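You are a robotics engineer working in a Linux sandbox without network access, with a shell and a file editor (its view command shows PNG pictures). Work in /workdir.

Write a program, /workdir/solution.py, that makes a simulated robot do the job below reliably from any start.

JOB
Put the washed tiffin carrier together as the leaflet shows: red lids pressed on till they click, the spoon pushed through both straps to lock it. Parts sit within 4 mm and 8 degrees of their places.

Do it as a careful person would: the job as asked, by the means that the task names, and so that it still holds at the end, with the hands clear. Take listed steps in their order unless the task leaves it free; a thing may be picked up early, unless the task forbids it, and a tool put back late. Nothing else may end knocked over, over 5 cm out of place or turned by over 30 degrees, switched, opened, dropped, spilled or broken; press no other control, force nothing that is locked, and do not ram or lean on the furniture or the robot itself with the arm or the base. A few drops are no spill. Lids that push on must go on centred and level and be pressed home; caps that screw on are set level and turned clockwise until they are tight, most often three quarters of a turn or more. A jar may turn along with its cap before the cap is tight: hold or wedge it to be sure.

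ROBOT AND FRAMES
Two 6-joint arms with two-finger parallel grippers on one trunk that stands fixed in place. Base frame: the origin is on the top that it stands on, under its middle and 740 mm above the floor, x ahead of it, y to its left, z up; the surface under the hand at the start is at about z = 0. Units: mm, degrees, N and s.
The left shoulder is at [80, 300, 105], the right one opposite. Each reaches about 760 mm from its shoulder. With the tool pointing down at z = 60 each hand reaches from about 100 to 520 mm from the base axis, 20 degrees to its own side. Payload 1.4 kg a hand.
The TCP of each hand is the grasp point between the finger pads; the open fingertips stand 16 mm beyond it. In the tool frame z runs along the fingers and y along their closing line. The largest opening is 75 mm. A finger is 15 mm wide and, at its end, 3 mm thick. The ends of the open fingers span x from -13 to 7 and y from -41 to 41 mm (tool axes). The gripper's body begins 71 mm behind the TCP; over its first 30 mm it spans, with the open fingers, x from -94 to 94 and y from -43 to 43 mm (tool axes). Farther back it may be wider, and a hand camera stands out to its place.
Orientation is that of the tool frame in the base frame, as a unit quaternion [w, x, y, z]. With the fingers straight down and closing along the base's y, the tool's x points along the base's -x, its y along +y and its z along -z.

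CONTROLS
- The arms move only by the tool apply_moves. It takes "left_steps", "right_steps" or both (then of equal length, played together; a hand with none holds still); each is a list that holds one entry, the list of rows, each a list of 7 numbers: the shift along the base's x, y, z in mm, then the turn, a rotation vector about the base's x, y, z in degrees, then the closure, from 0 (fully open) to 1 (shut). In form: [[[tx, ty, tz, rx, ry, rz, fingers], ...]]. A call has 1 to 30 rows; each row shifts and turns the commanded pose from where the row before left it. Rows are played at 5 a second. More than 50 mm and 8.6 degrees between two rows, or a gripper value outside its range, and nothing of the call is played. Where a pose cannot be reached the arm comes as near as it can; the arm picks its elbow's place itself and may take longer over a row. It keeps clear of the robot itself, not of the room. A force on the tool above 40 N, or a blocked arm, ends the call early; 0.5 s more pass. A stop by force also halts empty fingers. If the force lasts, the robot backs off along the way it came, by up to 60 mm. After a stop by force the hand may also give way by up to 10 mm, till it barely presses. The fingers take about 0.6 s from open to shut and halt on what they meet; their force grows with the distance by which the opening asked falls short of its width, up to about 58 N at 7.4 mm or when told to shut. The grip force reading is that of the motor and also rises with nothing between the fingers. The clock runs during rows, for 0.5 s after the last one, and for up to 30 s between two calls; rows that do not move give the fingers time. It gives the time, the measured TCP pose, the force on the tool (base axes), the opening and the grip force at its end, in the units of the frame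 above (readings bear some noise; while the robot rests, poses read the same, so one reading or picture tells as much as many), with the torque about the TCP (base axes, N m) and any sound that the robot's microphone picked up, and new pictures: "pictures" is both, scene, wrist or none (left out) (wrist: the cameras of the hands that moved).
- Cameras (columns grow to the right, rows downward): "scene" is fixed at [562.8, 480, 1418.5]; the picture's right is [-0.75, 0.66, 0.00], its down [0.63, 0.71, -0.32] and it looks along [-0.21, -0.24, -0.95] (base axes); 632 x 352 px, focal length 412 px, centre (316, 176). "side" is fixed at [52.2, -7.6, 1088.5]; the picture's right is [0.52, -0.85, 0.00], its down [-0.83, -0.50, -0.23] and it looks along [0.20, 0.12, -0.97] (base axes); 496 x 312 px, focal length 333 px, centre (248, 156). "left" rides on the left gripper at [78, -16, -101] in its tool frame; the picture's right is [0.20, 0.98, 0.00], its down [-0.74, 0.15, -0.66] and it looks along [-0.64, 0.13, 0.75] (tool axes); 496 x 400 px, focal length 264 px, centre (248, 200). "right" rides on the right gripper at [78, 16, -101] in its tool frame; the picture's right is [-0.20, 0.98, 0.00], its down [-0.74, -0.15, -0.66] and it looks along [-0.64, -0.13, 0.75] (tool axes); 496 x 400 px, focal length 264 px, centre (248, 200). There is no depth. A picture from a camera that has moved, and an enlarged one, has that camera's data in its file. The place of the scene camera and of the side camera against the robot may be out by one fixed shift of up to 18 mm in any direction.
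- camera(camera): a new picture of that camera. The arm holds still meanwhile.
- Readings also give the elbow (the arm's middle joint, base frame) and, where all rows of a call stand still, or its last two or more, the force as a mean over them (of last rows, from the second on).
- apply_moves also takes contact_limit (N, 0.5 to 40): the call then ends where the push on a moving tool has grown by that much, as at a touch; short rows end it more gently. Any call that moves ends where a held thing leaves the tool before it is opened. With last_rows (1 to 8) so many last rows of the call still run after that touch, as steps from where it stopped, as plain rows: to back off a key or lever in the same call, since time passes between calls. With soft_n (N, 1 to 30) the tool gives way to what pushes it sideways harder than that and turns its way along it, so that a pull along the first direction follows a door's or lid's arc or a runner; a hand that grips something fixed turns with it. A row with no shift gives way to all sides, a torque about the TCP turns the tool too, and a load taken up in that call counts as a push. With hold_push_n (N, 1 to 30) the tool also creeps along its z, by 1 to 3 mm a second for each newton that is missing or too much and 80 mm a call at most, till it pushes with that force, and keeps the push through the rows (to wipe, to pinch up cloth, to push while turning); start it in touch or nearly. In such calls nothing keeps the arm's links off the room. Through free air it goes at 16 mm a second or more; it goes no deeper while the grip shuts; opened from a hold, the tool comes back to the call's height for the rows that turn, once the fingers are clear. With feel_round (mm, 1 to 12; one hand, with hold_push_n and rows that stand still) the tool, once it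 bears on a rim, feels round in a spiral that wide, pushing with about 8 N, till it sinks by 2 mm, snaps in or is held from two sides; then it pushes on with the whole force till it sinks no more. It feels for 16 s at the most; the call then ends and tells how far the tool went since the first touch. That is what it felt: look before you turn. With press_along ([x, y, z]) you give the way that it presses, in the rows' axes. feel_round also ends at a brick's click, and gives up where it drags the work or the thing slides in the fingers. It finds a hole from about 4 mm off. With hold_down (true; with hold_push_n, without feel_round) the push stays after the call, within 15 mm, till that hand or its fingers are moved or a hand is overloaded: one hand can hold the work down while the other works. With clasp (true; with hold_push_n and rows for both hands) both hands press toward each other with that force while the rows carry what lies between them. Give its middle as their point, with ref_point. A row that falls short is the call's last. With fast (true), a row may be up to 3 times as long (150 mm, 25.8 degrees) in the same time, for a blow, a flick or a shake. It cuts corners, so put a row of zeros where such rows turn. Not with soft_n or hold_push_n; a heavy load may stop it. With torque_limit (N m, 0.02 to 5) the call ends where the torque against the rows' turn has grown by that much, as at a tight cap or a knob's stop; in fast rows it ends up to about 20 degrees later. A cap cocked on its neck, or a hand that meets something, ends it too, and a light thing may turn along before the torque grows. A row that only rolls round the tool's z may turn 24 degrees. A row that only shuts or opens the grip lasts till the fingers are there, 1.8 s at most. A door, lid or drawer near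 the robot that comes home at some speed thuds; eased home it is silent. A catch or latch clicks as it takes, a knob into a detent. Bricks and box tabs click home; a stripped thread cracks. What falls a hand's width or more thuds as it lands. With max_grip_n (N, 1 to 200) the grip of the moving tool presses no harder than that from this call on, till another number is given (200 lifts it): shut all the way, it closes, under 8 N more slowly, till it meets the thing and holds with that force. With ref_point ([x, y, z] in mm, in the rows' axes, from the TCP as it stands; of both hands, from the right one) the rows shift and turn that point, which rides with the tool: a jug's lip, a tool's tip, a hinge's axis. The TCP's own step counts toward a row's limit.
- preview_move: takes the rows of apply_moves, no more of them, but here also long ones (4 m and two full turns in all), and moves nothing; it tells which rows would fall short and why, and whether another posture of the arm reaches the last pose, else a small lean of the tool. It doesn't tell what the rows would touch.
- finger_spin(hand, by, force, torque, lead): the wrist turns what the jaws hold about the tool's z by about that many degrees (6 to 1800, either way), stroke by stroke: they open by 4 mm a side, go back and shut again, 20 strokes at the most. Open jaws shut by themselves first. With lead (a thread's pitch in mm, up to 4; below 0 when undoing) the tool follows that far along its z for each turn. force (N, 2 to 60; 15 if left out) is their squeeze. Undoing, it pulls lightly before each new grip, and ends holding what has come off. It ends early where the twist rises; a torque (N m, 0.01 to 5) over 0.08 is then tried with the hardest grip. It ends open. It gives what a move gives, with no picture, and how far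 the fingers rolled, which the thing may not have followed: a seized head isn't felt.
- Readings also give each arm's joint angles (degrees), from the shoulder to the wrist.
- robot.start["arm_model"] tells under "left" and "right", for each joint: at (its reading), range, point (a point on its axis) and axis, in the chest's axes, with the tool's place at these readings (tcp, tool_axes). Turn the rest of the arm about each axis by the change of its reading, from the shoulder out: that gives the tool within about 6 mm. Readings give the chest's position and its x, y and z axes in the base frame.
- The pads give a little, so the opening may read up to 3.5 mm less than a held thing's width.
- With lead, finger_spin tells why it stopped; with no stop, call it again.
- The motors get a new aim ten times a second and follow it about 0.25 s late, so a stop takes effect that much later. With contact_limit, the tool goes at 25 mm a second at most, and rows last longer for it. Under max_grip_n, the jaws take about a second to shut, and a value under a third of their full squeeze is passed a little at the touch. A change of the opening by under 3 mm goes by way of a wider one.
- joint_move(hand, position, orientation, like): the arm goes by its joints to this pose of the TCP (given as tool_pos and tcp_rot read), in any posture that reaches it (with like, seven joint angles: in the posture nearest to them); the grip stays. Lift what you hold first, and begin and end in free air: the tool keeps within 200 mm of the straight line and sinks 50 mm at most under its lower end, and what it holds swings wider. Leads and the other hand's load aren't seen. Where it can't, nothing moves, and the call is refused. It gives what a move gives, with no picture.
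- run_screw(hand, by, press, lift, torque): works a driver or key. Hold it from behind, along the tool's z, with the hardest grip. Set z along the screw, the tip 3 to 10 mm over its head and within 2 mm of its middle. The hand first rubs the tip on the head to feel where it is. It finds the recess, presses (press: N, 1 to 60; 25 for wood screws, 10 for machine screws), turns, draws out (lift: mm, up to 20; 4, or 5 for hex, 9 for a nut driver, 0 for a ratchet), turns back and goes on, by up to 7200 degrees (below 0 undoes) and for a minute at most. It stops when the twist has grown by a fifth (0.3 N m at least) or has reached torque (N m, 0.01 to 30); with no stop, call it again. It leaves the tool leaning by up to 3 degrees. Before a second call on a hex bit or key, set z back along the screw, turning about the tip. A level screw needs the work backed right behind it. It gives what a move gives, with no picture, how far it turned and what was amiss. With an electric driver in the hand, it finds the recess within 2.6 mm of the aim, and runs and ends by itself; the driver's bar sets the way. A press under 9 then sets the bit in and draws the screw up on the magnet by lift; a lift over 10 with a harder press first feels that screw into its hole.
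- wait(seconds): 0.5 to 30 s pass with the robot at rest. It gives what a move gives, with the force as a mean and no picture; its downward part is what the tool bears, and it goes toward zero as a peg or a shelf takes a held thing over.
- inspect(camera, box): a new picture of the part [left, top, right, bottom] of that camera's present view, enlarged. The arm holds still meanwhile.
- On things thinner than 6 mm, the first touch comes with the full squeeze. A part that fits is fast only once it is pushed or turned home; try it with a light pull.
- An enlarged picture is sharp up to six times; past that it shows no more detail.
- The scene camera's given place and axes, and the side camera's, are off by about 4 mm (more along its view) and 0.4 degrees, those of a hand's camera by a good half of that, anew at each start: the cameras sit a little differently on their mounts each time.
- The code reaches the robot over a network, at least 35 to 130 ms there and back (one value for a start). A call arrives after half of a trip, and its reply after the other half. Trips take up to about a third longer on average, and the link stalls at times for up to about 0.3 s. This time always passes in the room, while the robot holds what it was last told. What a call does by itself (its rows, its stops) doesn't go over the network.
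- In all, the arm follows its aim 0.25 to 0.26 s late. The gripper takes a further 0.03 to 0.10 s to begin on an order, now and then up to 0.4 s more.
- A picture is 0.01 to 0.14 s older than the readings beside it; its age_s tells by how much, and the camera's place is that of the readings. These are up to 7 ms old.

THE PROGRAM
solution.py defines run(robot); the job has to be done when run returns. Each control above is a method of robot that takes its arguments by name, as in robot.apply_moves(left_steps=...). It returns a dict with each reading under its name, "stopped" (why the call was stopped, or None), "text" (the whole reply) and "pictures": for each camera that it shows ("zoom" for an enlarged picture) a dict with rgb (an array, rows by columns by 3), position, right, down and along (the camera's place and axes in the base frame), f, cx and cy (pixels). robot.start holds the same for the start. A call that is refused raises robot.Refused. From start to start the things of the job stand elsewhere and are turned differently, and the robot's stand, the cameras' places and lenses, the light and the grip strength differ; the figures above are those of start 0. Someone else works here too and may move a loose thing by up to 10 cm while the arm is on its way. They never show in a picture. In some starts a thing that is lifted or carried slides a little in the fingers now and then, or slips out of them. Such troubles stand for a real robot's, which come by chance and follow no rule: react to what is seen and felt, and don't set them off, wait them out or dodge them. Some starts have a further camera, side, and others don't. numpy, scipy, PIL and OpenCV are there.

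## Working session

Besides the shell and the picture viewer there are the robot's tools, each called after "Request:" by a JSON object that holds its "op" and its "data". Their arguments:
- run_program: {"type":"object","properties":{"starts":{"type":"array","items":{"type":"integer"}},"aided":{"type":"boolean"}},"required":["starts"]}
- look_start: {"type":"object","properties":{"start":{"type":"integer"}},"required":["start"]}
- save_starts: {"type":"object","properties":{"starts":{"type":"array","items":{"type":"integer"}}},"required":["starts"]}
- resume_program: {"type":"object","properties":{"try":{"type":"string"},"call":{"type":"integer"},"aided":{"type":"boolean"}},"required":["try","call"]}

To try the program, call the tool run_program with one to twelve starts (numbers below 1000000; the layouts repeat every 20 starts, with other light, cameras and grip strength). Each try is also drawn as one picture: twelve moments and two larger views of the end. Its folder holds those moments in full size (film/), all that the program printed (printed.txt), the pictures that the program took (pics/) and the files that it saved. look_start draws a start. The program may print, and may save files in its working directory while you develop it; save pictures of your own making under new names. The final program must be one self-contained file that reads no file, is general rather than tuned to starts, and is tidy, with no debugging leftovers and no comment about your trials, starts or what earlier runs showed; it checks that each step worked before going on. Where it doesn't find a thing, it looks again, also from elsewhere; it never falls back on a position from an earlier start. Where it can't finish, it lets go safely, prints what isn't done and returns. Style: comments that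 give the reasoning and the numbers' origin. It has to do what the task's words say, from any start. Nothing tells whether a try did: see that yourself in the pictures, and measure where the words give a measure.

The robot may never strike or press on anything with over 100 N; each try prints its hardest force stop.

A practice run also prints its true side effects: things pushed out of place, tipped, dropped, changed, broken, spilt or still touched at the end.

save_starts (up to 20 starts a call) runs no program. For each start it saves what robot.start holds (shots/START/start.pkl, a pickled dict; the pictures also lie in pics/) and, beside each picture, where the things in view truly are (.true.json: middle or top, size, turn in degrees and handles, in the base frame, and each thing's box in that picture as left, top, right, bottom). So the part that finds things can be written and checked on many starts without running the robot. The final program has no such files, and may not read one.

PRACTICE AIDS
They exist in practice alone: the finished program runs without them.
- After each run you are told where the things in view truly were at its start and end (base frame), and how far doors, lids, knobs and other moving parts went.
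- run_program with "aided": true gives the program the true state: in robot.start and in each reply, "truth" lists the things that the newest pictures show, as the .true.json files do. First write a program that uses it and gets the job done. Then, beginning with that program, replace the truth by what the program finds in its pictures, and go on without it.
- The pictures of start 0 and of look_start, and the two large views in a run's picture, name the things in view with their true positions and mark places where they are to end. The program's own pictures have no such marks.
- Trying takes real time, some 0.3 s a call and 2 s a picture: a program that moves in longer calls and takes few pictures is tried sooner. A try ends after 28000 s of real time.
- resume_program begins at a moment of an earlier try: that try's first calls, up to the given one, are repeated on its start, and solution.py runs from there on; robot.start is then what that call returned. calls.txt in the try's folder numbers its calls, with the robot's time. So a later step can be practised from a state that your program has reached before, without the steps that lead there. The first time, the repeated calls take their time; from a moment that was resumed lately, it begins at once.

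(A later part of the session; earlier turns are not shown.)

```bash
cd /workdir && cat src/h_handling.py
```

```text
# ======================================================================================
# Picking parts up and setting them down
# ======================================================================================

HOVER = 60.0  # from this far above a part, the hand's camera sees all of it
SPARE, LET_GO = 14.0, 6.0  # the opening beyond a part's width, to take it and to leave it
GUARD = 25.0  # N; ends a move at a touch, and is more than the joints' friction shows
BORNE = 6.0  # N; with this much more force a part is known to rest on something
# How far a part may have shifted unseen: in its own axes, in the stack or as it was let go ...
JOSTLED, BRUSHED = variances(0.4, 0.4, 0, 0, 0, 0.4), variances(4, 4, 0, 0, 0, 4)
ASKEW = variances(4, 4, 4, 7, 7, 7)
# ... and in the tool's axes, as the pads closed on it or as it slid between them.
PINCHED, SLID = variances(1.5, 1.5, 0.5, 1, 1.5, 3), variances(4, 0.5, 4, 1.5, 7, 3)


def levelled(frame):
    return upright(*frame[:3, 3], yaw_of(frame))


def in_hand(play, part):
    """A play that is given in the tool's axes, in those of the held part."""
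    return passed_down(part.local) @ play @ passed_down(part.local).T


def shortfall(eases, enough):
    """By how much each ease is less than enough, or than the best one where none is enough."""
    return np.maximum(np.clip(eases.max(), -20, enough) - eases, 0)


def spaced(start, end, stride):
    """From start to end in equal steps no longer than the stride, without the start."""
    return np.linspace(start, end, int(np.ceil(abs(end - start) / stride)) + 1)[1:]


class Seat:
    """The place of a part: at `offset` in the axes of `base`, and turned by `yaw` against `guide`.

    The part comes in from `rise` away. At the distances in `gates` it enters something tight,
    with `room` to either side. It is let go `early` before its place, or pressed till it clicks.
    A way in is a turn of the part and a lean that it may start with, where the arm's reach ends.
    """

    axis = UP  # against the way in, in the part's axes
    leans = (0,)
    focus = None  # the spot that the free hand's camera has to watch, if any

    def __init__(self, kind, base, offset, gates, room, rise=HOVER, guide=None, yaw=0.0, early=0.0, clicks=False):
        self.kind, self.base, self.offset, self.guide, self.yaw = kind, base, offset, guide or base, yaw
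        self.gates, self.room, self.rise, self.early, self.clicks = gates, room, rise, early, clicks
        self.ways = list(itertools.product(self.turns(), self.leans))
        self.way, self.part = self.ways[0], None
        self.drag = 2.0  # N; what the joints' friction shows as while the part goes in freely
        self.slack = 0.5 if room > 1.5 or clicks else 0.3  # degrees by which the wrist may be off

    def turns(self):
        return self.kind.turns

    @property
    def pose(self):
        return upright(*carry(levelled(self.base.pose), self.offset), yaw_of(self.guide.pose) + self.yaw)

    @property
    def back(self):
        return (self.pose @ self.way[0])[:3, :3] @ self.axis

    def on_way(self, way, distance):
        """The part's pose at a distance along a way, in the seat's axes."""
        turn, lean = way
        return turn @ pose(distance * UP, (0, lean * np.interp(distance, (self.gates[0] + 6, self.rise), (0, 1)), 0))

    def all_ways(self):
        """The part's poses along each way, and what each way costs."""
        distances = np.linspace(self.early, self.rise, max(3, int(self.rise / 20) + 1))
        poses = self.pose @ np.array([[self.on_way(way, distance) for distance in distances] for way in self.ways])
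        return poses, np.array([abs(lean) / 5 for _, lean in self.ways])

    def tool(self, distance, aside=(0, 0, 0)):
        """The tool's pose that has the held part this far from its place."""
        return self.pose @ self.on_way(self.way, distance) @ pose(aside) @ inverse(self.part.local)

    def point(self, distance):
        """The point of the held part that matters most there, in the tool's axes."""
        return self.part.local[:3, 3]

    def misfit(self):
        """How far the part is from its place: along the way in, aside of it, in lean and in turn."""
        home = inverse(levelled(self.base.pose)) @ self.pose @ self.on_way(self.way, 0)
        off = inverse(self.base.pose @ home) @ self.part.pose
        along = off[:3, 3] @ self.axis
        turn = abs(wrapped(yaw_of(off), self.kind.period)) if self.kind.period else 0.0
        return along, norm(off[:3, 3] - along * self.axis), lean_of(off), turn

    def is_filled(self):
        """Within the job's 4 mm and 8 degrees, less what the pictures may be off by."""
        along, aside, lean, turn = self.misfit()
        return abs(along) < 2.5 and aside < max(3.3, self.room) and lean < 4 and turn < 6


class Grooves(Seat):
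    """A divider's place. Once it is well into its grooves it is let go, and slides home by itself."""

    leans = (0, -10, 10)

    @property
    def focus(self):
        return self.pose[:3, 3] + DIVIDER_HEIGHT * UP


class Windows(Seat):
    """The spoon's place. It comes in level from either side, and may start a little rolled."""

    axis, leans = np.array([1.0, 0, 0]), (0, -7, 7)
    HOME = 12.3  # as in the leaflet: the tip stands out by 20 mm, and the bowl stops just short of the strap

    @property
    def focus(self):
        return carry(self.pose @ self.way[0], (35, 0, 0))

    def turns(self):
        return FRAME.turns

    def on_way(self, way, distance):
        turn, roll = way
        return turn @ pose((self.HOME + distance, 0, 0), (roll * distance / self.rise, 0, 0))

    def point(self, distance):
        """The tip; once that is through the first window, midway between the two."""
        return carry(self.part.local, (SPOON_TIP + max(self.gates[0] - distance, 0) / 2, 0, 0))


class Handling(Finding):
    """The cell with its ways to take and leave parts."""

    watcher = None  # the free arm, while its camera looks on

    # ---- rating grips

    def rate(self, arm, ways, grips, opening, without=()):
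        """For each way of a part and each grip, the ease with which an arm follows."""
        tools = ways[:, None] @ grips[:, None]
        return self.reach(arm, opening, without, alone=True).ease(tools.reshape(-1, *tools.shape[2:])).reshape(tools.shape[:2])

    def rate_pick(self, arm, part, at=None):
        """Ease for each turn and grip. The fingertips may come close to the floor, so they are rated a little higher."""
        turned = levelled(part.pose if at is None else at) @ part.kind.turns
        ways = np.stack([shifted(turned, height * UP) for height in np.linspace(5, HOVER, 3)], axis=1)
        return self.rate(arm, ways, part.kind.grips, part.kind.width + SPARE, [part])

    def rate_seat(self, arm, seat, grips, without=()):
        """Ease for each way and grip."""
        ways, costs = seat.all_ways()
        return self.rate(arm, ways, grips, seat.kind.width + LET_GO, without) - costs[:, None]

    # ---- checking

    def shows(self, arm, part):
        return self.in_view(self.lenses[arm.name], arm.camera, part) > IN_VIEW

    def look(self, arm, part, play, loose=None):
        return self.see(self.photograph(arm, part), arm.camera, part, play, loose)

    def look_at_stack(self, arm, picture, base, play, but=None):
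        """Update what a picture shows of a stack's top, and of a part in it. Tells if any of that was seen.

        What shows most is asked first whether the stack has shifted. The frame is asked last, since
        any upright lines pass for its straps.
        """
        footing, seen = base.footing, False
        tops = sorted((part for part in self.parts if part.kind.radius and part.rides_on(footing) and part is not but),
                      key=lambda part: -part.place[2])[:3]
        shares = {part: self.in_view(picture, arm.camera, part) for part in (*tops, *base.lineage[:2], footing)}
        for part in sorted(shares, key=lambda part: (part is footing, -shares[part] * len(part.shape.points))):
            play = None if seen and part is footing else play
            if shares[part] > IN_VIEW / 2 and self.see(picture, arm.camera, part, play, footing, SEEN - 0.1 * seen):
                seen, play = True, None if part.kind.period else play
        return seen

    def look_over(self, arm, top, near):
        """Make sure where a part or a stack stands. A tilted hand's camera doesn't see what is right below it."""
        for looker, posture in ((arm, near), (self.other(arm), REST)):
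            views = self.views_of(looker, top, posture)[:9:4]
            if len(views):
                self.rest(self.other(looker))
            for view in views:
                self.travel(looker, view)
                if self.look_at_stack(looker, self.photograph(looker, *top.lineage), top, PUSHED):
                    return self.rest(self.other(arm))
        raise Lost(top.footing)

    def look_at_seat(self, arm, seat):
        """Update the part and what it goes onto. Seen in one picture, the two share that camera's errors."""
        part, stack = seat.part, [] if seat.base is self.room else [seat.base]
        seen = expected = False
        for looker in filter(None, (arm, self.watcher)):
            picture = self.photograph(looker, part, *stack, settled=looker is not arm, focus=seat.focus)
            if stack and looker is self.watcher:
                self.look_at_stack(looker, picture, seat.base, BRUSHED)
            if self.in_view(picture, looker.camera, part) > IN_VIEW / 2:
                seen |= bool(self.see(picture, looker.camera, part, in_hand(SLID, part)))
                expected |= self.shows(looker, part)
            if stack and looker is arm:
                self.look_at_stack(looker, picture, seat.base, BRUSHED)
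        if expected and not seen:
            raise Trouble(f"the {part.kind.name} isn't seen in the hand")

    def post_watcher(self, arm, seat):
        """Bring the free hand's camera to where it sees the held part's side as it goes in."""
        watcher, present = self.other(arm), arm.joints
        views = self.viewpoints(watcher, seat.focus, (200, 250, 320, 400), (10, 25, 40, 50, 60))
        for distance in (seat.rise, *seat.gates, seat.early):
            arm.links.set_joints(arm.joints_to(seat.tool(distance)))
            views = views[self.reach_on_the_way(watcher).clearance(views) > ROOMY]
        worths = np.zeros(len(views))
        for distance in (seat.gates[0], seat.early):
            arm.links.set_joints(arm.joints_to(seat.tool(distance)))
            shares, eyes = self.sights(watcher, seat.part, views)
            worths += shares * np.abs(unit(eyes)[:, 1]) - norm(eyes) / 2000
        arm.links.set_joints(present)
        say("watch", len(views), worths.max(initial=-9))
        if worths.max(initial=0) > 0.12:
            self.watcher = watcher
            self.travel(watcher, views[np.argmax(worths)])

    # ---- taking

    def withdraw(self, arm, height):
        """Rise straight up, as far toward this height above the present place as the arm reaches."""
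        here = arm.tool.pose
        heights = np.arange(0, height + 5, 5.0)
        within = joint_room(arm.joints_to(np.array([shifted(here, h * UP) for h in heights]))) > 1
        for step in spaced(0, heights[max(np.argmin(np.append(within, False)) - 1, 0)], 35):
            ended = self.glide(arm, shifted(here, step * UP))
            if ended:
                raise Trouble(f"the {arm.name} hand was stopped as it rose: {ended}")

    def pick(self, arm, part, grip):
        """Take a part; `grip` is the tool's pose in the part's axes."""
        def tool(height=0.0):
            return pose(carry(part.pose, grip[:3, 3]) + height * UP, (levelled(part.pose) @ grip)[:3, :3])

        self.rest(self.other(arm))
        if self.sights(arm, part, [arm.joints_to(tool(HOVER))])[0][0] < IN_VIEW:
            self.look_over(arm, part, arm.joints_to(tool(HOVER)))
        self.travel(arm, arm.joints_to(tool(HOVER)))
        self.set_opening(arm, part.kind.width + SPARE)
        # Just above the part the fingers can't touch it yet, whatever the first look got wrong.
        above = min(part.kind.height - carry(grip, FINGER_END)[:, 2].min() + 8, HOVER - 10)
        for height, lower, tolerance in ((HOVER, above, 2.5), (above, 3, 1.0)):
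            if not self.look(arm, part, PUSHED) and self.shows(arm, part):
                raise Lost(part)
            self.settle(arm, tool(height), tolerance)
            if any(self.glide(arm, tool(step), contact_limit=GUARD) for step in spaced(height, lower, 15)):
                raise Trouble(f"the fingers met something on their way to the {part.kind.name}")
        self.settle(arm, tool(), 1.0, tries=3)
        self.set_opening(arm, 0)
        if not part.kind.fills(arm.width):
            raise Trouble(f"the fingers closed to {arm.width:.1f} mm on the {part.kind.name}")
        self.leave_fixtures(part)
        self.belief.hand_over(part, arm.tool)
        self.belief.loosen(part, in_hand(PINCHED, part))
        # The pads centre the part between them, and a flat part also lies flat on them.
        self.belief.assume(arm.tool, part, grip, np.diag([0, 1 / 0.4 ** 2, 0, *np.array([1, 0, 1]) * part.kind.flat / 0.7 ** 2]))
        arm.held = part
        self.withdraw(arm, HOVER)

    # ---- setting down

    def creep(self, arm, seat, start, end, aside):
        """Move the held part on in short steps. Tells if something bore it or stood in its way."""
        back, sag = seat.back, arm.sag
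        for distance in spaced(start, end, 1.2 if seat.room < 1 else 2.2):
            goal, point = seat.tool(distance, aside), seat.point(distance)
            if self.glide(arm, goal, point, seat.slack) or (arm.force @ back > seat.drag + BORNE and arm.miss(goal, point)[0] @ back < -1):
                arm.sag = sag
                return True
        return False

    def press(self, arm):
        """Push straight down, by aiming ever deeper, till there is a click or far more force than one takes."""
        for _ in range(8):
            deeper = joints_for(arm.side, shifted(tool_pose(arm.side, arm.aim), -1.5 * UP))
            if arm.force[2] > (12 if "snap" in self.heard else 24) or self.play(arm, [deeper]):
                break
        return "snap" in self.heard

    def enter(self, arm, seat, gate):
        """Bring the held part from just before a gate through it; after the last one, to its place.

        Returns how far it then is from its place.
        """
        home = gate < 10
        across = np.linalg.svd([seat.axis])[2][1:]
        for attempt in range(10):
            self.look_at_seat(arm, seat)
            # If it catches again and again, the pictures are a little off: feel round that place.
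            angle = np.radians(137.5 * attempt)
            aside = 0.5 * seat.room * np.sqrt(max(attempt - 1, 0)) * np.array([np.cos(angle), np.sin(angle)]) @ across
            self.settle(arm, seat.tool(gate + 3, aside), max(seat.room / 2, 0.5), seat.point(gate + 3), seat.slack)
            self.heard = ""
            borne = self.creep(arm, seat, gate + 3, -4 if home else gate - 5, aside)
            if seat.base is self.room or not (borne or home or seat.focus is not None):
                return gate - 5
            for part in seat.base.lineage:
                self.belief.loosen(part, JOSTLED)
            if seat.clicks:
                if self.press(arm):
                    return 0.0
            else:
                self.look_at_seat(arm, seat)
                along, _, lean, _ = seat.misfit()
                say("   enter", gate, attempt, borne, np.array(seat.misfit()))
                if along < (1.6 if home else gate - 2.5) and lean < 2.5 + abs(seat.way[1]) * (seat.kind is SPOON):
                    return along
            self.glide(arm, seat.tool(gate + 3), seat.point(gate + 3))
        raise Trouble(f"the {seat.kind.name} doesn't go into its place")

    def advance(self, arm, seat, start, end):
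        """Bring the held part on along its way, where nothing should hold it up."""
        for distance in spaced(start, end, 25 if end > seat.gates[0] else 18):
            if self.glide(arm, seat.tool(distance), seat.point(distance), seat.slack, contact_limit=GUARD):
                raise Trouble(f"the {seat.kind.name} met something on its way in")
            if distance > seat.gates[0]:
                seat.drag = np.clip(arm.force @ seat.back, seat.drag, 10)
            if seat.focus is not None and distance < seat.gates[0]:
                # The stack tips at less force than the arm can feel, so it is watched instead.
                self.look_at_seat(arm, seat)
                if seat.misfit()[0] > distance + 5:
                    raise Trouble(f"the {seat.kind.name} sticks on its way in")

    def bring_in(self, arm, seat):
        """Take the held part through all gates. If that fails, back out by the same way."""
        distance = seat.rise
        try:
            self.look_at_seat(arm, seat)
            self.settle(arm, seat.tool(distance), 2.0, seat.point(distance))
            for gate in seat.gates:
                self.advance(arm, seat, distance, gate + 3)
                distance = self.enter(arm, seat, gate)
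            if seat.gates[-1] >= 10:
                self.advance(arm, seat, distance, seat.early)
                self.settle(arm, seat.tool(seat.early), 1.2, seat.point(seat.early), tries=3)
        except Trouble:
            for distance in spaced(min(seat.misfit()[0], seat.rise), seat.rise, 18) if arm.held else ():
                self.glide(arm, seat.tool(distance), seat.point(distance))
            raise

    def place(self, arm, seat):
        """Bring the held part to its place, leave it there and check it."""
        part = seat.part = arm.held
        if not self.look(arm, part, in_hand(SLID, part)) and self.shows(arm, part):
            raise Trouble(f"the {part.kind.name} isn't seen in the hand")
        self.rest(self.other(arm))
        self.choose_way(arm, seat)
        if seat.base is not self.room:
            self.look_over(arm, seat.base, arm.joints_to(seat.tool(seat.rise)))
            self.choose_way(arm, seat)
        self.travel(arm, arm.joints_to(seat.tool(seat.rise)))
        self.watcher = None
        if seat.focus is not None:
            self.post_watcher(arm, seat)
        self.bring_in(arm, seat)
        arm.sag = np.zeros(6)
        self.play(arm, [arm.joints])  # it neither presses nor carries now, or the hand would jump as it opens
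        arm.held = None
        self.belief.hand_over(part, None if seat.base is self.room else seat.base)
        self.set_opening(arm, max(arm.width, part.kind.width) + LET_GO)
        self.settle_part(seat)
        self.rest(self.other(arm))
        self.withdraw(arm, HOVER)
        if not seat.clicks:
            self.check_seat(arm, seat)

    def choose_way(self, arm, seat):
        eases = self.rate_seat(arm, seat, inverse(seat.part.local)[None])[:, 0]
        if not np.isfinite(eases.max()):
            raise Trouble(f"the {seat.kind.name} sits badly in the hand")
        seat.way = seat.ways[np.argmax(eases)]
        say("   way", int(np.argmax(eases)), seat.way[1], eases.max())

    def settle_part(self, seat):
        """A part that is let go sinks onto its seat, somewhere within the room that it has there."""
        part, home = seat.part, seat.pose @ seat.on_way(seat.way, 0)
        if part.parent is not None:
            home = inverse(levelled(part.parent.pose)) @ home
        self.belief.reset(part, part.parent, home, seat.room / 2, seat.room / 2, 0.4, 0.3, 0.3, 1.0)

    def check_seat(self, arm, seat):
        part = seat.part
        seen = self.shows(arm, part) and self.look(arm, part, ASKEW)
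        for view in () if seen else self.views_of(arm, part, arm.joints)[:9:4]:
            self.travel(arm, view)
            picture = self.photograph(arm, *part.lineage)
            if part.parent is not None:
                self.look_at_stack(arm, picture, part.parent, BRUSHED, but=part)
            if self.see(picture, arm.camera, part, ASKEW):
                seen = True
                break
        say("   after", bool(seen), np.array(seat.misfit()))
        if not seen:
            raise Lost(part)
        if seat.base is not self.room and not seat.is_filled():
            raise Trouble(f"the {part.kind.name} doesn't sit right")

    # ---- choosing

    def stands(self, part):
        """Poses at which a part may be left for a while, with room round them and near both arms; the best first."""
        kind = part.kind
        others = Shape(*self.stand, Placed(self.room.shape.solids[0], self.room.pose),
                       *[other.solid for other in self.parts if not other.rides_on(part)])
        spots = np.array([(x, y, 0.0) for x in range(130, 520, 20) for y in range(-260, 261, 20)])
        if kind is SPOON:
            # The fingers have to reach below its bowl, so its neck is laid across a tray's rim.
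            places = np.array([levelled(tray.pose) @ upright(*point[:2], TRAY_RIM + SHAFT / 2, 90 * tangent[0] + yaw)
                               for tray in self.trays for point, tangent in zip(tray.shape.points[3::5], tray.shape.tangents[3::5])
                               for yaw in (-40, 0, 40, 140, 180, 220)]) @ pose((-SPOON_NECK, 0, 0))
            outlines = carry(places, kind.plan[::8])
            gaps = np.array([others.distance(outline).min() for outline in outlines])
            gaps[self.floor_at(outlines[:, norm(kind.plan[::8] - (SPOON_NECK, 0, 0)) > 30])[1].min(axis=1) < 8] = 0
        else:
            spots[:, 2], from_rim = self.floor_at(spots)
            gaps = np.minimum(others.distance(spots + 4 * UP), others.distance(spots + 25 * UP)) - kind.radius - 6
            gaps[from_rim < kind.radius + 6] = 0
            yaws = range(0, kind.period, 30) if kind.period else [0]
            places, gaps = np.array([upright(*spot, yaw) for spot in spots for yaw in yaws]), np.repeat(gaps, len(yaws))
        worths = np.minimum(gaps, 70) - norm(places[:, :2, 3] - (280, 0)) / 6
        return places[[k for k in np.argsort(-worths, kind="stable") if gaps[k] > 12]]

    def table_seat(self, kind, place):
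        in_room = inverse(self.room.pose) @ place
        return Seat(kind, self.room, in_room[:3, 3], (3,), 4.0, yaw=yaw_of(in_room))

    def rate_picks(self, part, at=None):
        """Ease for each arm, turn and grip."""
        return np.array([self.rate_pick(arm, part, at) for arm in self.arms])

    def move_aside(self, part, lack_at, to_beat=np.inf):
        """Stand a part at a better place, if there is one; `lack_at` tells how much a place leaves to be wished."""
        kind, picks, best = part.kind, self.rate_picks(part), (to_beat,)
        lacks = shortfall(picks.max(axis=1) - kind.costs, AMPLE / 2)
        for count, place in enumerate(self.stands(part)[:150] if np.isfinite(lacks.min()) else ()):
            lack = lack_at(place)
            if lack < best[0]:
                totals = lack + lacks + np.maximum(AMPLE / 2 - self.rate_picks(part, place).max(axis=1), 0)
                if totals.min() < best[0]:
                    best = (totals.min(), *np.unravel_index(np.argmin(totals + kind.costs / 10), totals.shape), place)
            if len(best) > 1 and best[0] < 0.5 + count / 12:  # the longer the search, the less it asks
                break
        if len(best) == 1:
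            return False
        _, hand, grip, place = best
        say("move", kind.name, self.arms[hand].name, best[0], place[:3, 3], yaw_of(place), count)
        self.pick(self.arms[hand], part, kind.turns[np.argmax(picks[hand, :, grip])] @ kind.grips[grip])
        self.place(self.arms[hand], self.table_seat(kind, place))
        return True

    def fetch(self, seat, parts):
        """Take one of these parts with a hand and a grip that can also bring it to the seat.

        Where no hand can do both well, the part is first stood where one can.
        """
        def lack_at(place):
            return (lacks + np.maximum(AMPLE / 2 - self.rate_picks(part, place).max(axis=1), 0)).min()

        kind = seat.kind
        for moves in range(3):
            eases = np.array([self.rate_seat(arm, seat, kind.grips, parts if len(parts) == 1 else ()).max(axis=0) - kind.costs
                              for arm in self.arms])
            if not np.isfinite(eases.max()):
                raise Trouble(f"no hand can bring the {kind.name} to its place")
            lacks, choices = shortfall(eases, AMPLE / 2 if seat.room > 1 else AMPLE), []
            for part in parts:
                picks = self.rate_picks(part)
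                totals = lacks + shortfall(picks.max(axis=1), AMPLE / 2)
                worths = (2 * eases + picks.max(axis=1)) / 20 - totals
                hand, grip = np.unravel_index(np.argmax(worths), worths.shape)
                choices.append((worths[hand, grip], picks.max(), totals[hand, grip], part, self.arms[hand],
                                kind.turns[np.argmax(picks[hand, :, grip])] @ kind.grips[grip]))
            *_, lack, part, arm, grip = max(choices, key=lambda choice: choice[:2])
            say("fetch", kind.name, arm.name, "lack", lack, "seat", eases.max(axis=1), part.place, "tilt", 180 - lean_of(grip), grip[:3, 3])
            if lack > 2 and (not moves or lack == np.inf) and self.move_aside(part, lack_at, lack - 1.5):
                continue
            if lack < np.inf:
                self.pick(arm, part, grip)
                return arm
            break
        raise Trouble(f"no hand gets a good hold on the {kind.name}") if part.confirmed else Lost(part)
```

```bash
cd /workdir && cat src/i_job.py src/d_kinds.py src/z_debug.py; cat e9.py; cat mkres.sh
```

```text
# ======================================================================================
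# The job
# ======================================================================================

THINGS = (YELLOW_TRAY, CREAM_TRAY, FRAME, TWO_WELL_TIN, TWO_WELL_TIN, GROOVED_TIN, *[POT] * 4, *[POT_LID] * 4,
          LONG_DIVIDER, SHORT_DIVIDER, FLAT_LID, KNOB_LID, HANDLE, SPOON)
HANDLE_LEVEL = 163.0  # the top of the knob, on which the handle's plate lies


def follow_leaflet(frame, put):
    """Go through the leaflet's steps. `put` fills a seat, and returns the part that is then in it."""
    def tier(kind, below):
        step = 4.0 if below is frame else below.kind.height - TIN_FOOT
        level = below.place[2] - frame.place[2] + step
        # A tin's prongs have to take the straps between them, and then its foot has to nest.
        gates = (6,) if kind is KNOB_LID else (STRAP_TOP - level - (kind.height - 14), 6)
        return put(Seat(kind, below, (0, 0, step), gates, 1.6, STRAP_TOP + 10 - level, frame))

    def fill(tin):
        pots = [put(Seat(POT, tin, (0, side * WELL, TIN_FLOOR), (3,), 2.2, 65)) for side in BOTH]
        for pot in pots:
            put(Seat(POT_LID, pot, (0, 0, POT_HEIGHT - POT_LID_SKIRT), (8,), 1.2, clicks=True))
        return tin

    deep = tier(GROOVED_TIN, fill(tier(TWO_WELL_TIN, frame)))
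    floor = (0, 0, TIN_FLOOR)
    put(Grooves(LONG_DIVIDER, deep, floor, (GROOVE_TOP - TIN_FLOOR,), 0.7, 72, early=9))
    put(Grooves(SHORT_DIVIDER, deep, floor, (DIVIDER_HEIGHT, DIVIDER_HEIGHT / 2), 0.7, 72, yaw=90, early=6))
    put(Seat(FLAT_LID, deep, (0, 0, TIN_FLOOR + DIVIDER_HEIGHT), (25, 3), 1.9, 55))
    tier(KNOB_LID, fill(tier(TWO_WELL_TIN, deep)))
    put(Seat(HANDLE, frame, (0, 0, HANDLE_LEVEL), (STRAP_TOP - HANDLE_LEVEL, 3), 1.6, 35))
    gates = [strap - SPOON_TIP - Windows.HOME for strap in (STRAP_OUT, -STRAP_IN)]
    put(Windows(SPOON, frame, (0, 0, (WINDOW_LOW + WINDOW_HIGH) / 2), gates, 1.5, gates[0] + 22))


class Job(Handling):
    def clear_hands(self):
        """Open the empty hands that are down among the things, and raise them."""
        for arm in self.arms:
            if arm.tool.place[2] < 260:
                if not arm.held and arm.opening < arm.width + 1:
                    self.set_opening(arm, arm.width + LET_GO)
                self.withdraw(arm, 40)

    def persist(self, step, *arguments):
        """Do a step; if something goes amiss, find out how things stand now and do it again."""
        trouble = None
        for attempt in range(8):
            try:
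                if trouble:
                    self.clear_hands()
                    if isinstance(trouble, Lost):
                        self.refind(trouble.part)
                    elif attempt % 2 == 0:
                        self.put_down()
                return step(*arguments)
            except Trouble as error:
                trouble = error
                say("TROUBLE", error)
        raise trouble

    def put_down(self):
        """Stand a held part on the table, so that it can be taken anew."""
        for arm in self.arms:
            if arm.held:
                part = arm.held
                seats = (self.table_seat(part.kind, place) for place in self.stands(part))
                seat = next((seat for seat in seats if self.rate_seat(arm, seat, inverse(part.local)[None]).max() > 0), None)
                if seat is None:
                    raise Trouble(f"there is no place to put the {part.kind.name} down")
                self.place(arm, seat)

    def put(self, seat):
        def step():
            if seat.base.footing in self.missing:
                self.known(FRAME)
            arm = next((arm for arm in self.arms if arm.held), None)
            askew = seat.part in self.parts and seat.part.parent is seat.base
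            self.place(arm or self.fetch(seat, [seat.part] if askew else self.known(seat.kind)), seat)
            return seat.part

        return self.persist(step)

    def learn_arm(self, arm):
        frame = self.known(FRAME)[0]
        self.rest(self.other(arm))
        self.calibrate(arm, frame)
        return frame

    def rehearse(self, place, tolls):
        """What the hardest step would lack if the frame stood at this place. `tolls` holds one for each kind and arm."""
        def put(seat):
            if seat.kind in tolls:
                eases = [(self.rate_seat(arm, seat, seat.kind.grips) - seat.kind.costs).max() for arm in self.arms]
                lacks.append(AMPLE * (seat.kind is not LONG_DIVIDER) - max(eases - tolls[seat.kind]))  # it passes close by a strap anywhere
            self.parts.append(Part(seat.kind, seat.base, inverse(seat.base.pose) @ seat.pose @ seat.on_way(seat.way, 0)))
            return self.parts[-1]

        real, self.parts, lacks = self.parts, [Part(FRAME, None, place)], [0.0]
        follow_leaflet(self.parts[0], put)
        self.parts = real
        say("rehearse", place[:3, 3], round(yaw_of(place)), np.array(lacks))
        return max(lacks)

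    def site_frame(self):
        """Leave the frame where it stands, unless a later step would be hard or out of reach there."""
        self.put_down()
        frame, tolls = self.known(FRAME)[0], {}
        # Small parts are easily passed from hand to hand; for a large one there may be no room on the table.
        for kind in (TWO_WELL_TIN, GROOVED_TIN, KNOB_LID, LONG_DIVIDER, SHORT_DIVIDER, HANDLE, SPOON):
            takes = self.rate_picks(self.known(kind)[0]).max(axis=(1, 2)) > 0
            tolls[kind] = np.where(takes, 0, 6 if kind.circle else 0.5)
        lack = self.rehearse(frame.pose, tolls)
        if lack > AMPLE / 2:
            self.move_aside(frame, lambda place: self.rehearse(place, tolls), lack - 1.5)
        return frame

    def prepare(self):
        self.survey(THINGS)
        for arm in self.arms:
            self.persist(self.learn_arm, arm)
        return self.persist(self.site_frame)

    def assemble(self, frame):
        follow_leaflet(frame, self.put)
        for arm in self.arms:
            self.rest(arm)

    def give_up(self):
        """Leave the hands empty and clear, as far as that can be done."""
        for step in (self.clear_hands, self.put_down, *[functools.partial(self.rest, arm) for arm in self.arms]):
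            with contextlib.suppress(Trouble):
                step()

# ======================================================================================
# The kinds of parts, and the ways to take hold of them
# ======================================================================================

FINGER_END = np.array([(7, 0, 16), (-5, 0, 16)], float)  # the two corners of a fingertip


def pinch(x, y, low, heading, tilt):
    """The tool's pose that has the pads at x, y and the fingers' lowest corner at the level `low`."""
    turn = hand_turn(heading, tilt)
    pad = carry(turn, (0, 0, 9))
    return shifted(turn, (x - pad[0], y - pad[1], low - carry(turn, FINGER_END)[:, 2].min()))


class Kind:
    """A kind of thing.

    It looks the same after a turn by `period` (0 if it is round), and its edges at the height
    `level` make up its outline from above. `grips` are tool poses in its axes, each with a cost
    (mm of clearance worth giving for it); between the pads it is `width` wide, or `thinnest`.
    """

    def __init__(self, name, shape, period, level=0.0, width=0.0, grips=(), colour=None, thinnest=None):
        self.name, self.shape, self.period, self.level = name, shape, period, level
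        self.width, self.thinnest, self.colour = width, thinnest or width, colour
        self.flat = np.ptp(shape.bounds[:, 1]) < 4
        self.turns = np.array([upright(0, 0, 0, yaw) for yaw in range(0, 360, period or 12)])
        self.grips = np.array([grip for grip, _ in grips])
        self.costs = np.array([cost for _, cost in grips])
        self.balls = balls_round(shape, 5.0) if grips else None
        self.height = shape.bounds[1, 2]
        self.radius = norm(shape.points[:, :2]).max(initial=0)
        points, tangents, labels = shape.edges_seen_from(np.array([1.0, 1.0, 1e5]))
        top, radii = (np.abs(points[:, 2] - level) < 1.3) & (np.abs(tangents[:, 2]) < 0.1), norm(points[:, :2])
        self.circle = top.any() and np.ptp(radii[top]) < 3.5
        if self.circle:
            top &= radii > radii[top].max() - 0.5  # an inner edge may be lost in glare
        self.plan, self.plan_tangents, self.plan_labels = points[top] * (1, 1, 0), tangents[top], labels[top]

    def fills(self, opening):
        """Whether shut fingers that stop at this opening hold the thing; the pads give by up to 3.5 mm."""
        return max(self.thinnest - 4.5, 0.8) < opening < self.width + 4

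    def covers(self, points):
        """Which of these points lie above or below the thing."""
        low, high = self.shape.bounds[:, :2]
        return norm(points[:, :2]) < high[1] if self.circle else ((points[:, :2] > low) & (points[:, :2] < high)).all(axis=1)


def round_grips(*lows):
    return [(pinch(0, 0, low, 0, tilt), abs(tilt - 15) / 25 + extra)
            for low, extra in lows for tilt in (-20, -10, 0, 10, 20, 30, 38, 46)]


def rim_grips(height):
    """Across the wall. A tilted fin lies less far along the curved wall than an upright one."""
    middle = (TIN_RADIUS + TIN_INSIDE) / 2
    return [(pinch(middle * np.cos(np.radians(angle)), middle * np.sin(np.radians(angle)), height - 17, angle + way, tilt),
             abs(tilt - 28) / 10)
            for angle in range(30, 151, 12) for way in (-90, 90) for tilt in (10, 20, 28, 36, 44)]


def strap_grips():
    return [(pinch((STRAP_IN + STRAP_OUT) / 2, 0, 150, heading, tilt), abs(tilt - 30) / 20)
            for heading in (-90, 90) for tilt in (0, 10, 20, 30, 40, 50)]


def divider_grips():
    return [(pinch(x, 0, DIVIDER_HEIGHT - 10, 0, tilt), abs(x) / 20 + abs(tilt - 15) / 25)
            for x in (-30, -26, -22, -18, -10, 0, 12) for tilt in (0, 7, 10, 13, 16, 20, 26, 34, 42)]


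def bar_grips():
    return [(pinch(x, 0, 37, 0, tilt), abs(x) / 10 + abs(tilt - 25) / 25)
            for x in (-24, -12, 0, 12) for tilt in (0, 10, 20, 28, 36, 44, 52)]


def spoon_grips():
    """Across the bowl, which stays outside the straps; from behind it, the camera looks along the shaft.

    Grips across the shaft serve to move it, the shallow ones where it lies flat on the table.
    """
    bowl = [(pinch(SPOON_BOWL + 2, 0, -6.5, heading, tilt), abs(tilt - 25) / 25 + extra)
            for heading, extra in ((180, 0), (0, 4)) for tilt in (-10, 0, 10, 18, 26, 34, 42)]
    return bowl + [(pinch(x, 0, low, heading, tilt), abs(x - 5) / 60 + abs(tilt) / 40 + extra) for x in (-45, -20, 5)
                   for heading in (0, 180) for low, tilt, extra in ((-5.5, 0, 0), (-5.5, 15, 0), (-6.5, 30, 0), (-2, 0, 1.5))]


# Hue, its spread (degrees) and least saturation.
RED, ORANGE, YELLOW, GREEN = (358, 14, 0.35), (23, 12, 0.35), (45, 12, 0.45), (125, 35, 0.25)

FRAME = Kind("frame", frame_shape(), 180, 7.7, STRAP_OUT - STRAP_IN, strap_grips())
TWO_WELL_TIN = Kind("two-well tin", well_tin_shape(), 180, WELL_TIN, 2.6, rim_grips(WELL_TIN))
GROOVED_TIN = Kind("deep tin", deep_tin_shape(), 180, DEEP_TIN, 2.6, rim_grips(DEEP_TIN))
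POT = Kind("pot", pot_shape(), 0, POT_HEIGHT, 45, round_grips((POT_HEIGHT - 14, 0), (POT_HEIGHT - 9, 1.5)))
POT_LID = Kind("red lid", pot_lid_shape(), 0, POT_LID_HEIGHT, 52, round_grips((2.5, 0)), RED)
LONG_DIVIDER = Kind("long divider", divider_shape(104, True), 180, DIVIDER_HEIGHT, 3, divider_grips(), GREEN)
SHORT_DIVIDER = Kind("short divider", divider_shape(92, False), 180, DIVIDER_HEIGHT, 3, divider_grips(), ORANGE)
FLAT_LID = Kind("flat lid", lid_shape(55.5, 0, 2, 7.8, 4.5, 12.8, 14), 0, 2, 15.6, round_grips((4.5, 0)))
KNOB_LID = Kind("knobbed lid", lid_shape(60.5, TIN_FOOT, 8, 15.6, 9.4, 19.6, 21), 0, 8, 31.2, round_grips((10.5, 0)))
HANDLE = Kind("handle", handle_shape(), 180, 4, 16, bar_grips())
SPOON = Kind("spoon", spoon_shape(), 360, 0, 27, spoon_grips(), thinnest=9)
HOLDER, RESTS = Kind("holder", holder_shape(), 180), Kind("spoon rests", rests_shape(), 360)
CREAM_TRAY = Kind("cream tray", tray_shape(165, 190), 180, TRAY_RIM)
YELLOW_TRAY = Kind("yellow tray", tray_shape(165, 170), 180, TRAY_RIM, colour=YELLOW)
ROOM = Kind("room", room_shape(), 360)

# ---------------- development only ----------------
import resource, pickle, time, sys, traceback
np.set_printoptions(suppress=True, linewidth=200, precision=2)
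LOG = open('log.txt', 'w'); STATE = dict(n=0, t=0.0, pic=0)
def say(*a): print(f"[{STATE['n']} {STATE['t']:.0f}s]", *a, file=LOG, flush=True)
class Spy:
    def __init__(s, r): s.r = r; s.start = r.start; s.Refused = r.Refused; s.truth = r.start.get('truth')
    def __getattr__(s, name):
        def call(**k):
            STATE['n'] += 1; reply = getattr(s.r, name)(**k); STATE['t'] = reply.get('time_s', STATE['t'])
            if reply.get('truth'): s.truth = reply['truth']
            odd = {a: b for a, b in reply.items() if b is not None and not (a.startswith(('left_', 'right_', 'chest')) or a in ('text', 'time_s', 'pictures', 'truth') or 'joints allow' in a or 'times; it' in a or a in ('taken', 'head pan, tilt', 'stops so far'))}
            if odd: say('  reply', str(odd)[:300])
            return reply
        return call
_snap = Cell.snap
def snap(self, name, box=None):
    p = _snap(self, name, box); p.n = STATE['n']; p.name = name; STATE['pic'] += 1; p.pic = STATE['pic']; return p
Cell.snap = snap
_see = Cell.see
def see(self, picture, camera, part, *a, **k):
    guess = self.belief.relative(part, camera)[0]; doubt = self.belief.doubt(part, camera); blockers = self.blockers(camera, part); before = part.local
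    t = time.process_time(); global fit_pose; fits = []; plain = fit_pose
    def spy(*a, **k): f = plain(*a, **k); fits.append(f); return f
    fit_pose = spy
    try: fit = _see(self, picture, camera, part, *a, **k)
    finally: fit_pose = plain
    f = fit or max((f for f in fits if f), key=lambda f: f.score, default=None); n = getattr(picture, 'n', 0)
    say(f"  see {n} {part.kind.name}:", 'OK' if fit else 'NO', *[f and f"{f.support:.2f}/{f.surprise:.0f}/{f.count}" for f in fits], f and step_between(guess, f.in_camera).round(1), 'sd', np.sqrt(np.diag(doubt))[:3].round(1))
    STATE.setdefault('sees', []).append(dict(n=n, pic=getattr(picture, 'pic', 0), cam=getattr(picture, 'name', None), joints={a.name: a.joints for a in self.arms}, part=self.parts.index(part) if part in self.parts else -1, pose=part.pose, info=f and f.information, kind=part.kind.name, guess=guess, doubt=doubt, found=f and f.in_camera, ok=bool(fit), f=picture.f, centre=picture.centre, blockers=[(describe(s), T) for s, T in blockers], guessed=Outline(picture, part.shape, guess, blockers).pixels.astype(np.float32), pixels=f and Outline(picture, part.shape, f.in_camera, blockers).pixels.astype(np.float32), matched=f and f.matched))
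    with open('sees.pkl', 'ab') as out: pickle.dump(STATE['sees'].pop(), out)
    return fit
Cell.see = see
def shapes_by_name():
    d = {k: v.shape for k, v in globals().items() if isinstance(v, Kind)}
    d.update({f'F{s}': FINGERS[s] for s in BOTH}); d.update({f'P{s}': PALMS[s] for s in BOTH}); d['RAIL'] = RAIL; return d
def describe(s):
    if isinstance(s, Placed): return next((k for k, v in shapes_by_name().items() if v is s.inner), None), s.frame
    return ('rod', s.a, s.b, s.radius) if isinstance(s, Rod) else (None, None)
_glide = Cell.glide
def glide(self, arm, tool, point=(0, 0, 0), *a, **k):
    r = _glide(self, arm, tool, point, *a, **k); s, t = arm.miss(tool, point)
    say(f"    glide {arm.name[0]} z={carry(tool, point)[2]:.1f} miss", s.round(1), round(norm(t), 1), 'F', arm.force.round(0), r or ''); return r
Cell.glide = glide
def show_truth(cell, part):
    for x in cell.robot.truth or ():
        if norm(np.array(x['centre'][:2]) - part.place[:2]) < 12 and abs(x['foot_top_z'][0] - part.place[2]) < 8: say('   truth', x['name'], x['centre'], x['yaw'], x['tilt'], x['foot_top_z'], 'belief', part.place, round(yaw_of(part.pose), 1))
def traced(cls, name):
    plain = getattr(cls, name)
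    def call(self, arm, *a, **k):
        save_state(self)
        say(name.upper(), arm.name, getattr(getattr(a[0], 'kind', None), 'name', '') if a else ''); part = arm.held
        r = plain(self, arm, *a, **k)
        if name == 'place': show_truth(self, part)
        if name == 'pick': say('   width', arm.width)
        return r
    setattr(cls, name, call)
for _n in ('pick', 'place'): traced(Handling, _n)
def save_state(cell):
    with open(f'state_{STATE["n"]:04d}.pkl', 'wb') as out: pickle.dump(dump(cell), out)
def dump(cell):
    nodes = cell.belief.nodes; ix = lambda n: None if n is None else nodes.index(n)
    return dict(cov=cell.belief.covariance, nodes=[(type(n).__name__, getattr(getattr(n, 'kind', None), 'name', None), ix(n.parent), n.local, getattr(n, 'errors', None), getattr(n, 'home', None)) for n in nodes],
                parts=[ix(p) for p in cell.parts], trays=[ix(p) for p in cell.trays], missing=[ix(p) for p in cell.missing], room=cell.room.local,
                arms=[(a.aim, a.sag, a.opening, ix(a.held)) for a in cell.arms], joints=[a.joints for a in cell.arms], widths=[a.width for a in cell.arms],
                confirmed=[ix(p) for p in cell.parts if p.confirmed], lenses={k: (v.f, v.centre, v.frame, v.rgb.shape) for k, v in cell.lenses.items()})
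def restore(cell, d):
    kinds = {v.name: v for v in globals().values() if isinstance(v, Kind)}; nodes = cell.belief.nodes
    while len(nodes) > sum(n[1] is None for n in d['nodes']): nodes.pop(); cell.posts.pop('side'); cell.lenses.pop('side')
    while len(nodes) < len(d['nodes']) and d['nodes'][len(nodes)][1] is None: cell.posts['side'] = cell.belief.add(Node(None, np.eye(4)), *np.zeros(6))
    n = nodes[-1].slot.stop; cell.belief.covariance = cell.belief.covariance[:n, :n]
    cell.everything = [cell.belief.add(Part(kinds[k], None, np.eye(4)), *np.zeros(6)) for _, k, *_ in d['nodes'][len(nodes):]]
    for n, (_, _, parent, local, errors, home) in zip(nodes, d['nodes']):
        if errors is not None: n.errors, n.home = errors, home; n.set_joints(n.joints)
        else: n.parent, n.local = None if parent is None else nodes[parent], local
    cell.belief.covariance = d['cov']; cell.parts, cell.trays, cell.missing = ([nodes[k] for k in d[key]] for key in ('parts', 'trays', 'missing')); cell.room = Part(ROOM, cell.trays[0], d['room'])
    for a, (aim, sag, opening, held) in zip(cell.arms, d['arms']): a.aim, a.sag, a.opening, a.held = aim, sag, opening, None if held is None else nodes[held]
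    for a, q, w in zip(cell.arms, d.get('joints', ()), d.get('widths', ())): a.links.set_joints(q); a.width = w
    for k in d.get('confirmed', d['parts']): nodes[k].confirmed = True
    for k, (f, c, T, shape) in d.get('lenses', {}).items(): cell.lenses[k] = Picture(dict(rgb=np.zeros(shape, np.uint8), f=f, cx=c[0] + .5, cy=c[1] + .5, position=T[:3, 3], right=T[:3, 0], down=T[:3, 1], along=T[:3, 2]))
_put = Job.put
def put(self, seat):
    for part in self.parts if STATE.get('resumed') else ():
        if part.kind is seat.kind and part.parent is seat.base and norm(part.place - seat.pose[:3, 3]) < 18: seat.part = part; return part
    save_state(self); say('PUT', seat.kind.name, 'cpu', round(time.process_time()), 'MB', resource.getrusage(0).ru_maxrss // 1024); return _put(self, seat)
Job.put = put
def resumed(robot, run, call):
    class Start:
        start = pickle.load(open(f'/workdir/shots/{int(run.split("start")[1]) % 20}/start.pkl', 'rb'))
    cell = Job(Start); restore(cell, pickle.load(open(f'/workdir/runs/{run}/state_{call:04d}.pkl', 'rb')))
    cell.robot = Spy(robot); STATE.update(n=call, resumed=True)
    return cell, next(p for p in cell.parts if p.kind is FRAME)
def run(robot):
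    cell = Job(Spy(robot))
    try: cell.assemble(cell.prepare()); print('DONE')
    except Exception: say(traceback.format_exc()); print(traceback.format_exc()[-300:])
#!/bin/bash
# mkres.sh RUN CALL ['code'] : build solution.py that does a full run, or resumes from that saved state when time_s > 1
cat > /workdir/er.py <<EOF
def run(robot):
    try:
        if robot.start['time_s'] > 1:
            cell, frame = resumed(robot, '$1', $2); cell.pause(); ${3:-cell.assemble(frame)}
        else:
            cell = Job(Spy(robot)); cell.assemble(cell.prepare())
        print('DONE')
    except Exception: say(traceback.format_exc()); print(traceback.format_exc()[-200:]); cell.give_up()
EOF
/workdir/build.sh er.py
```

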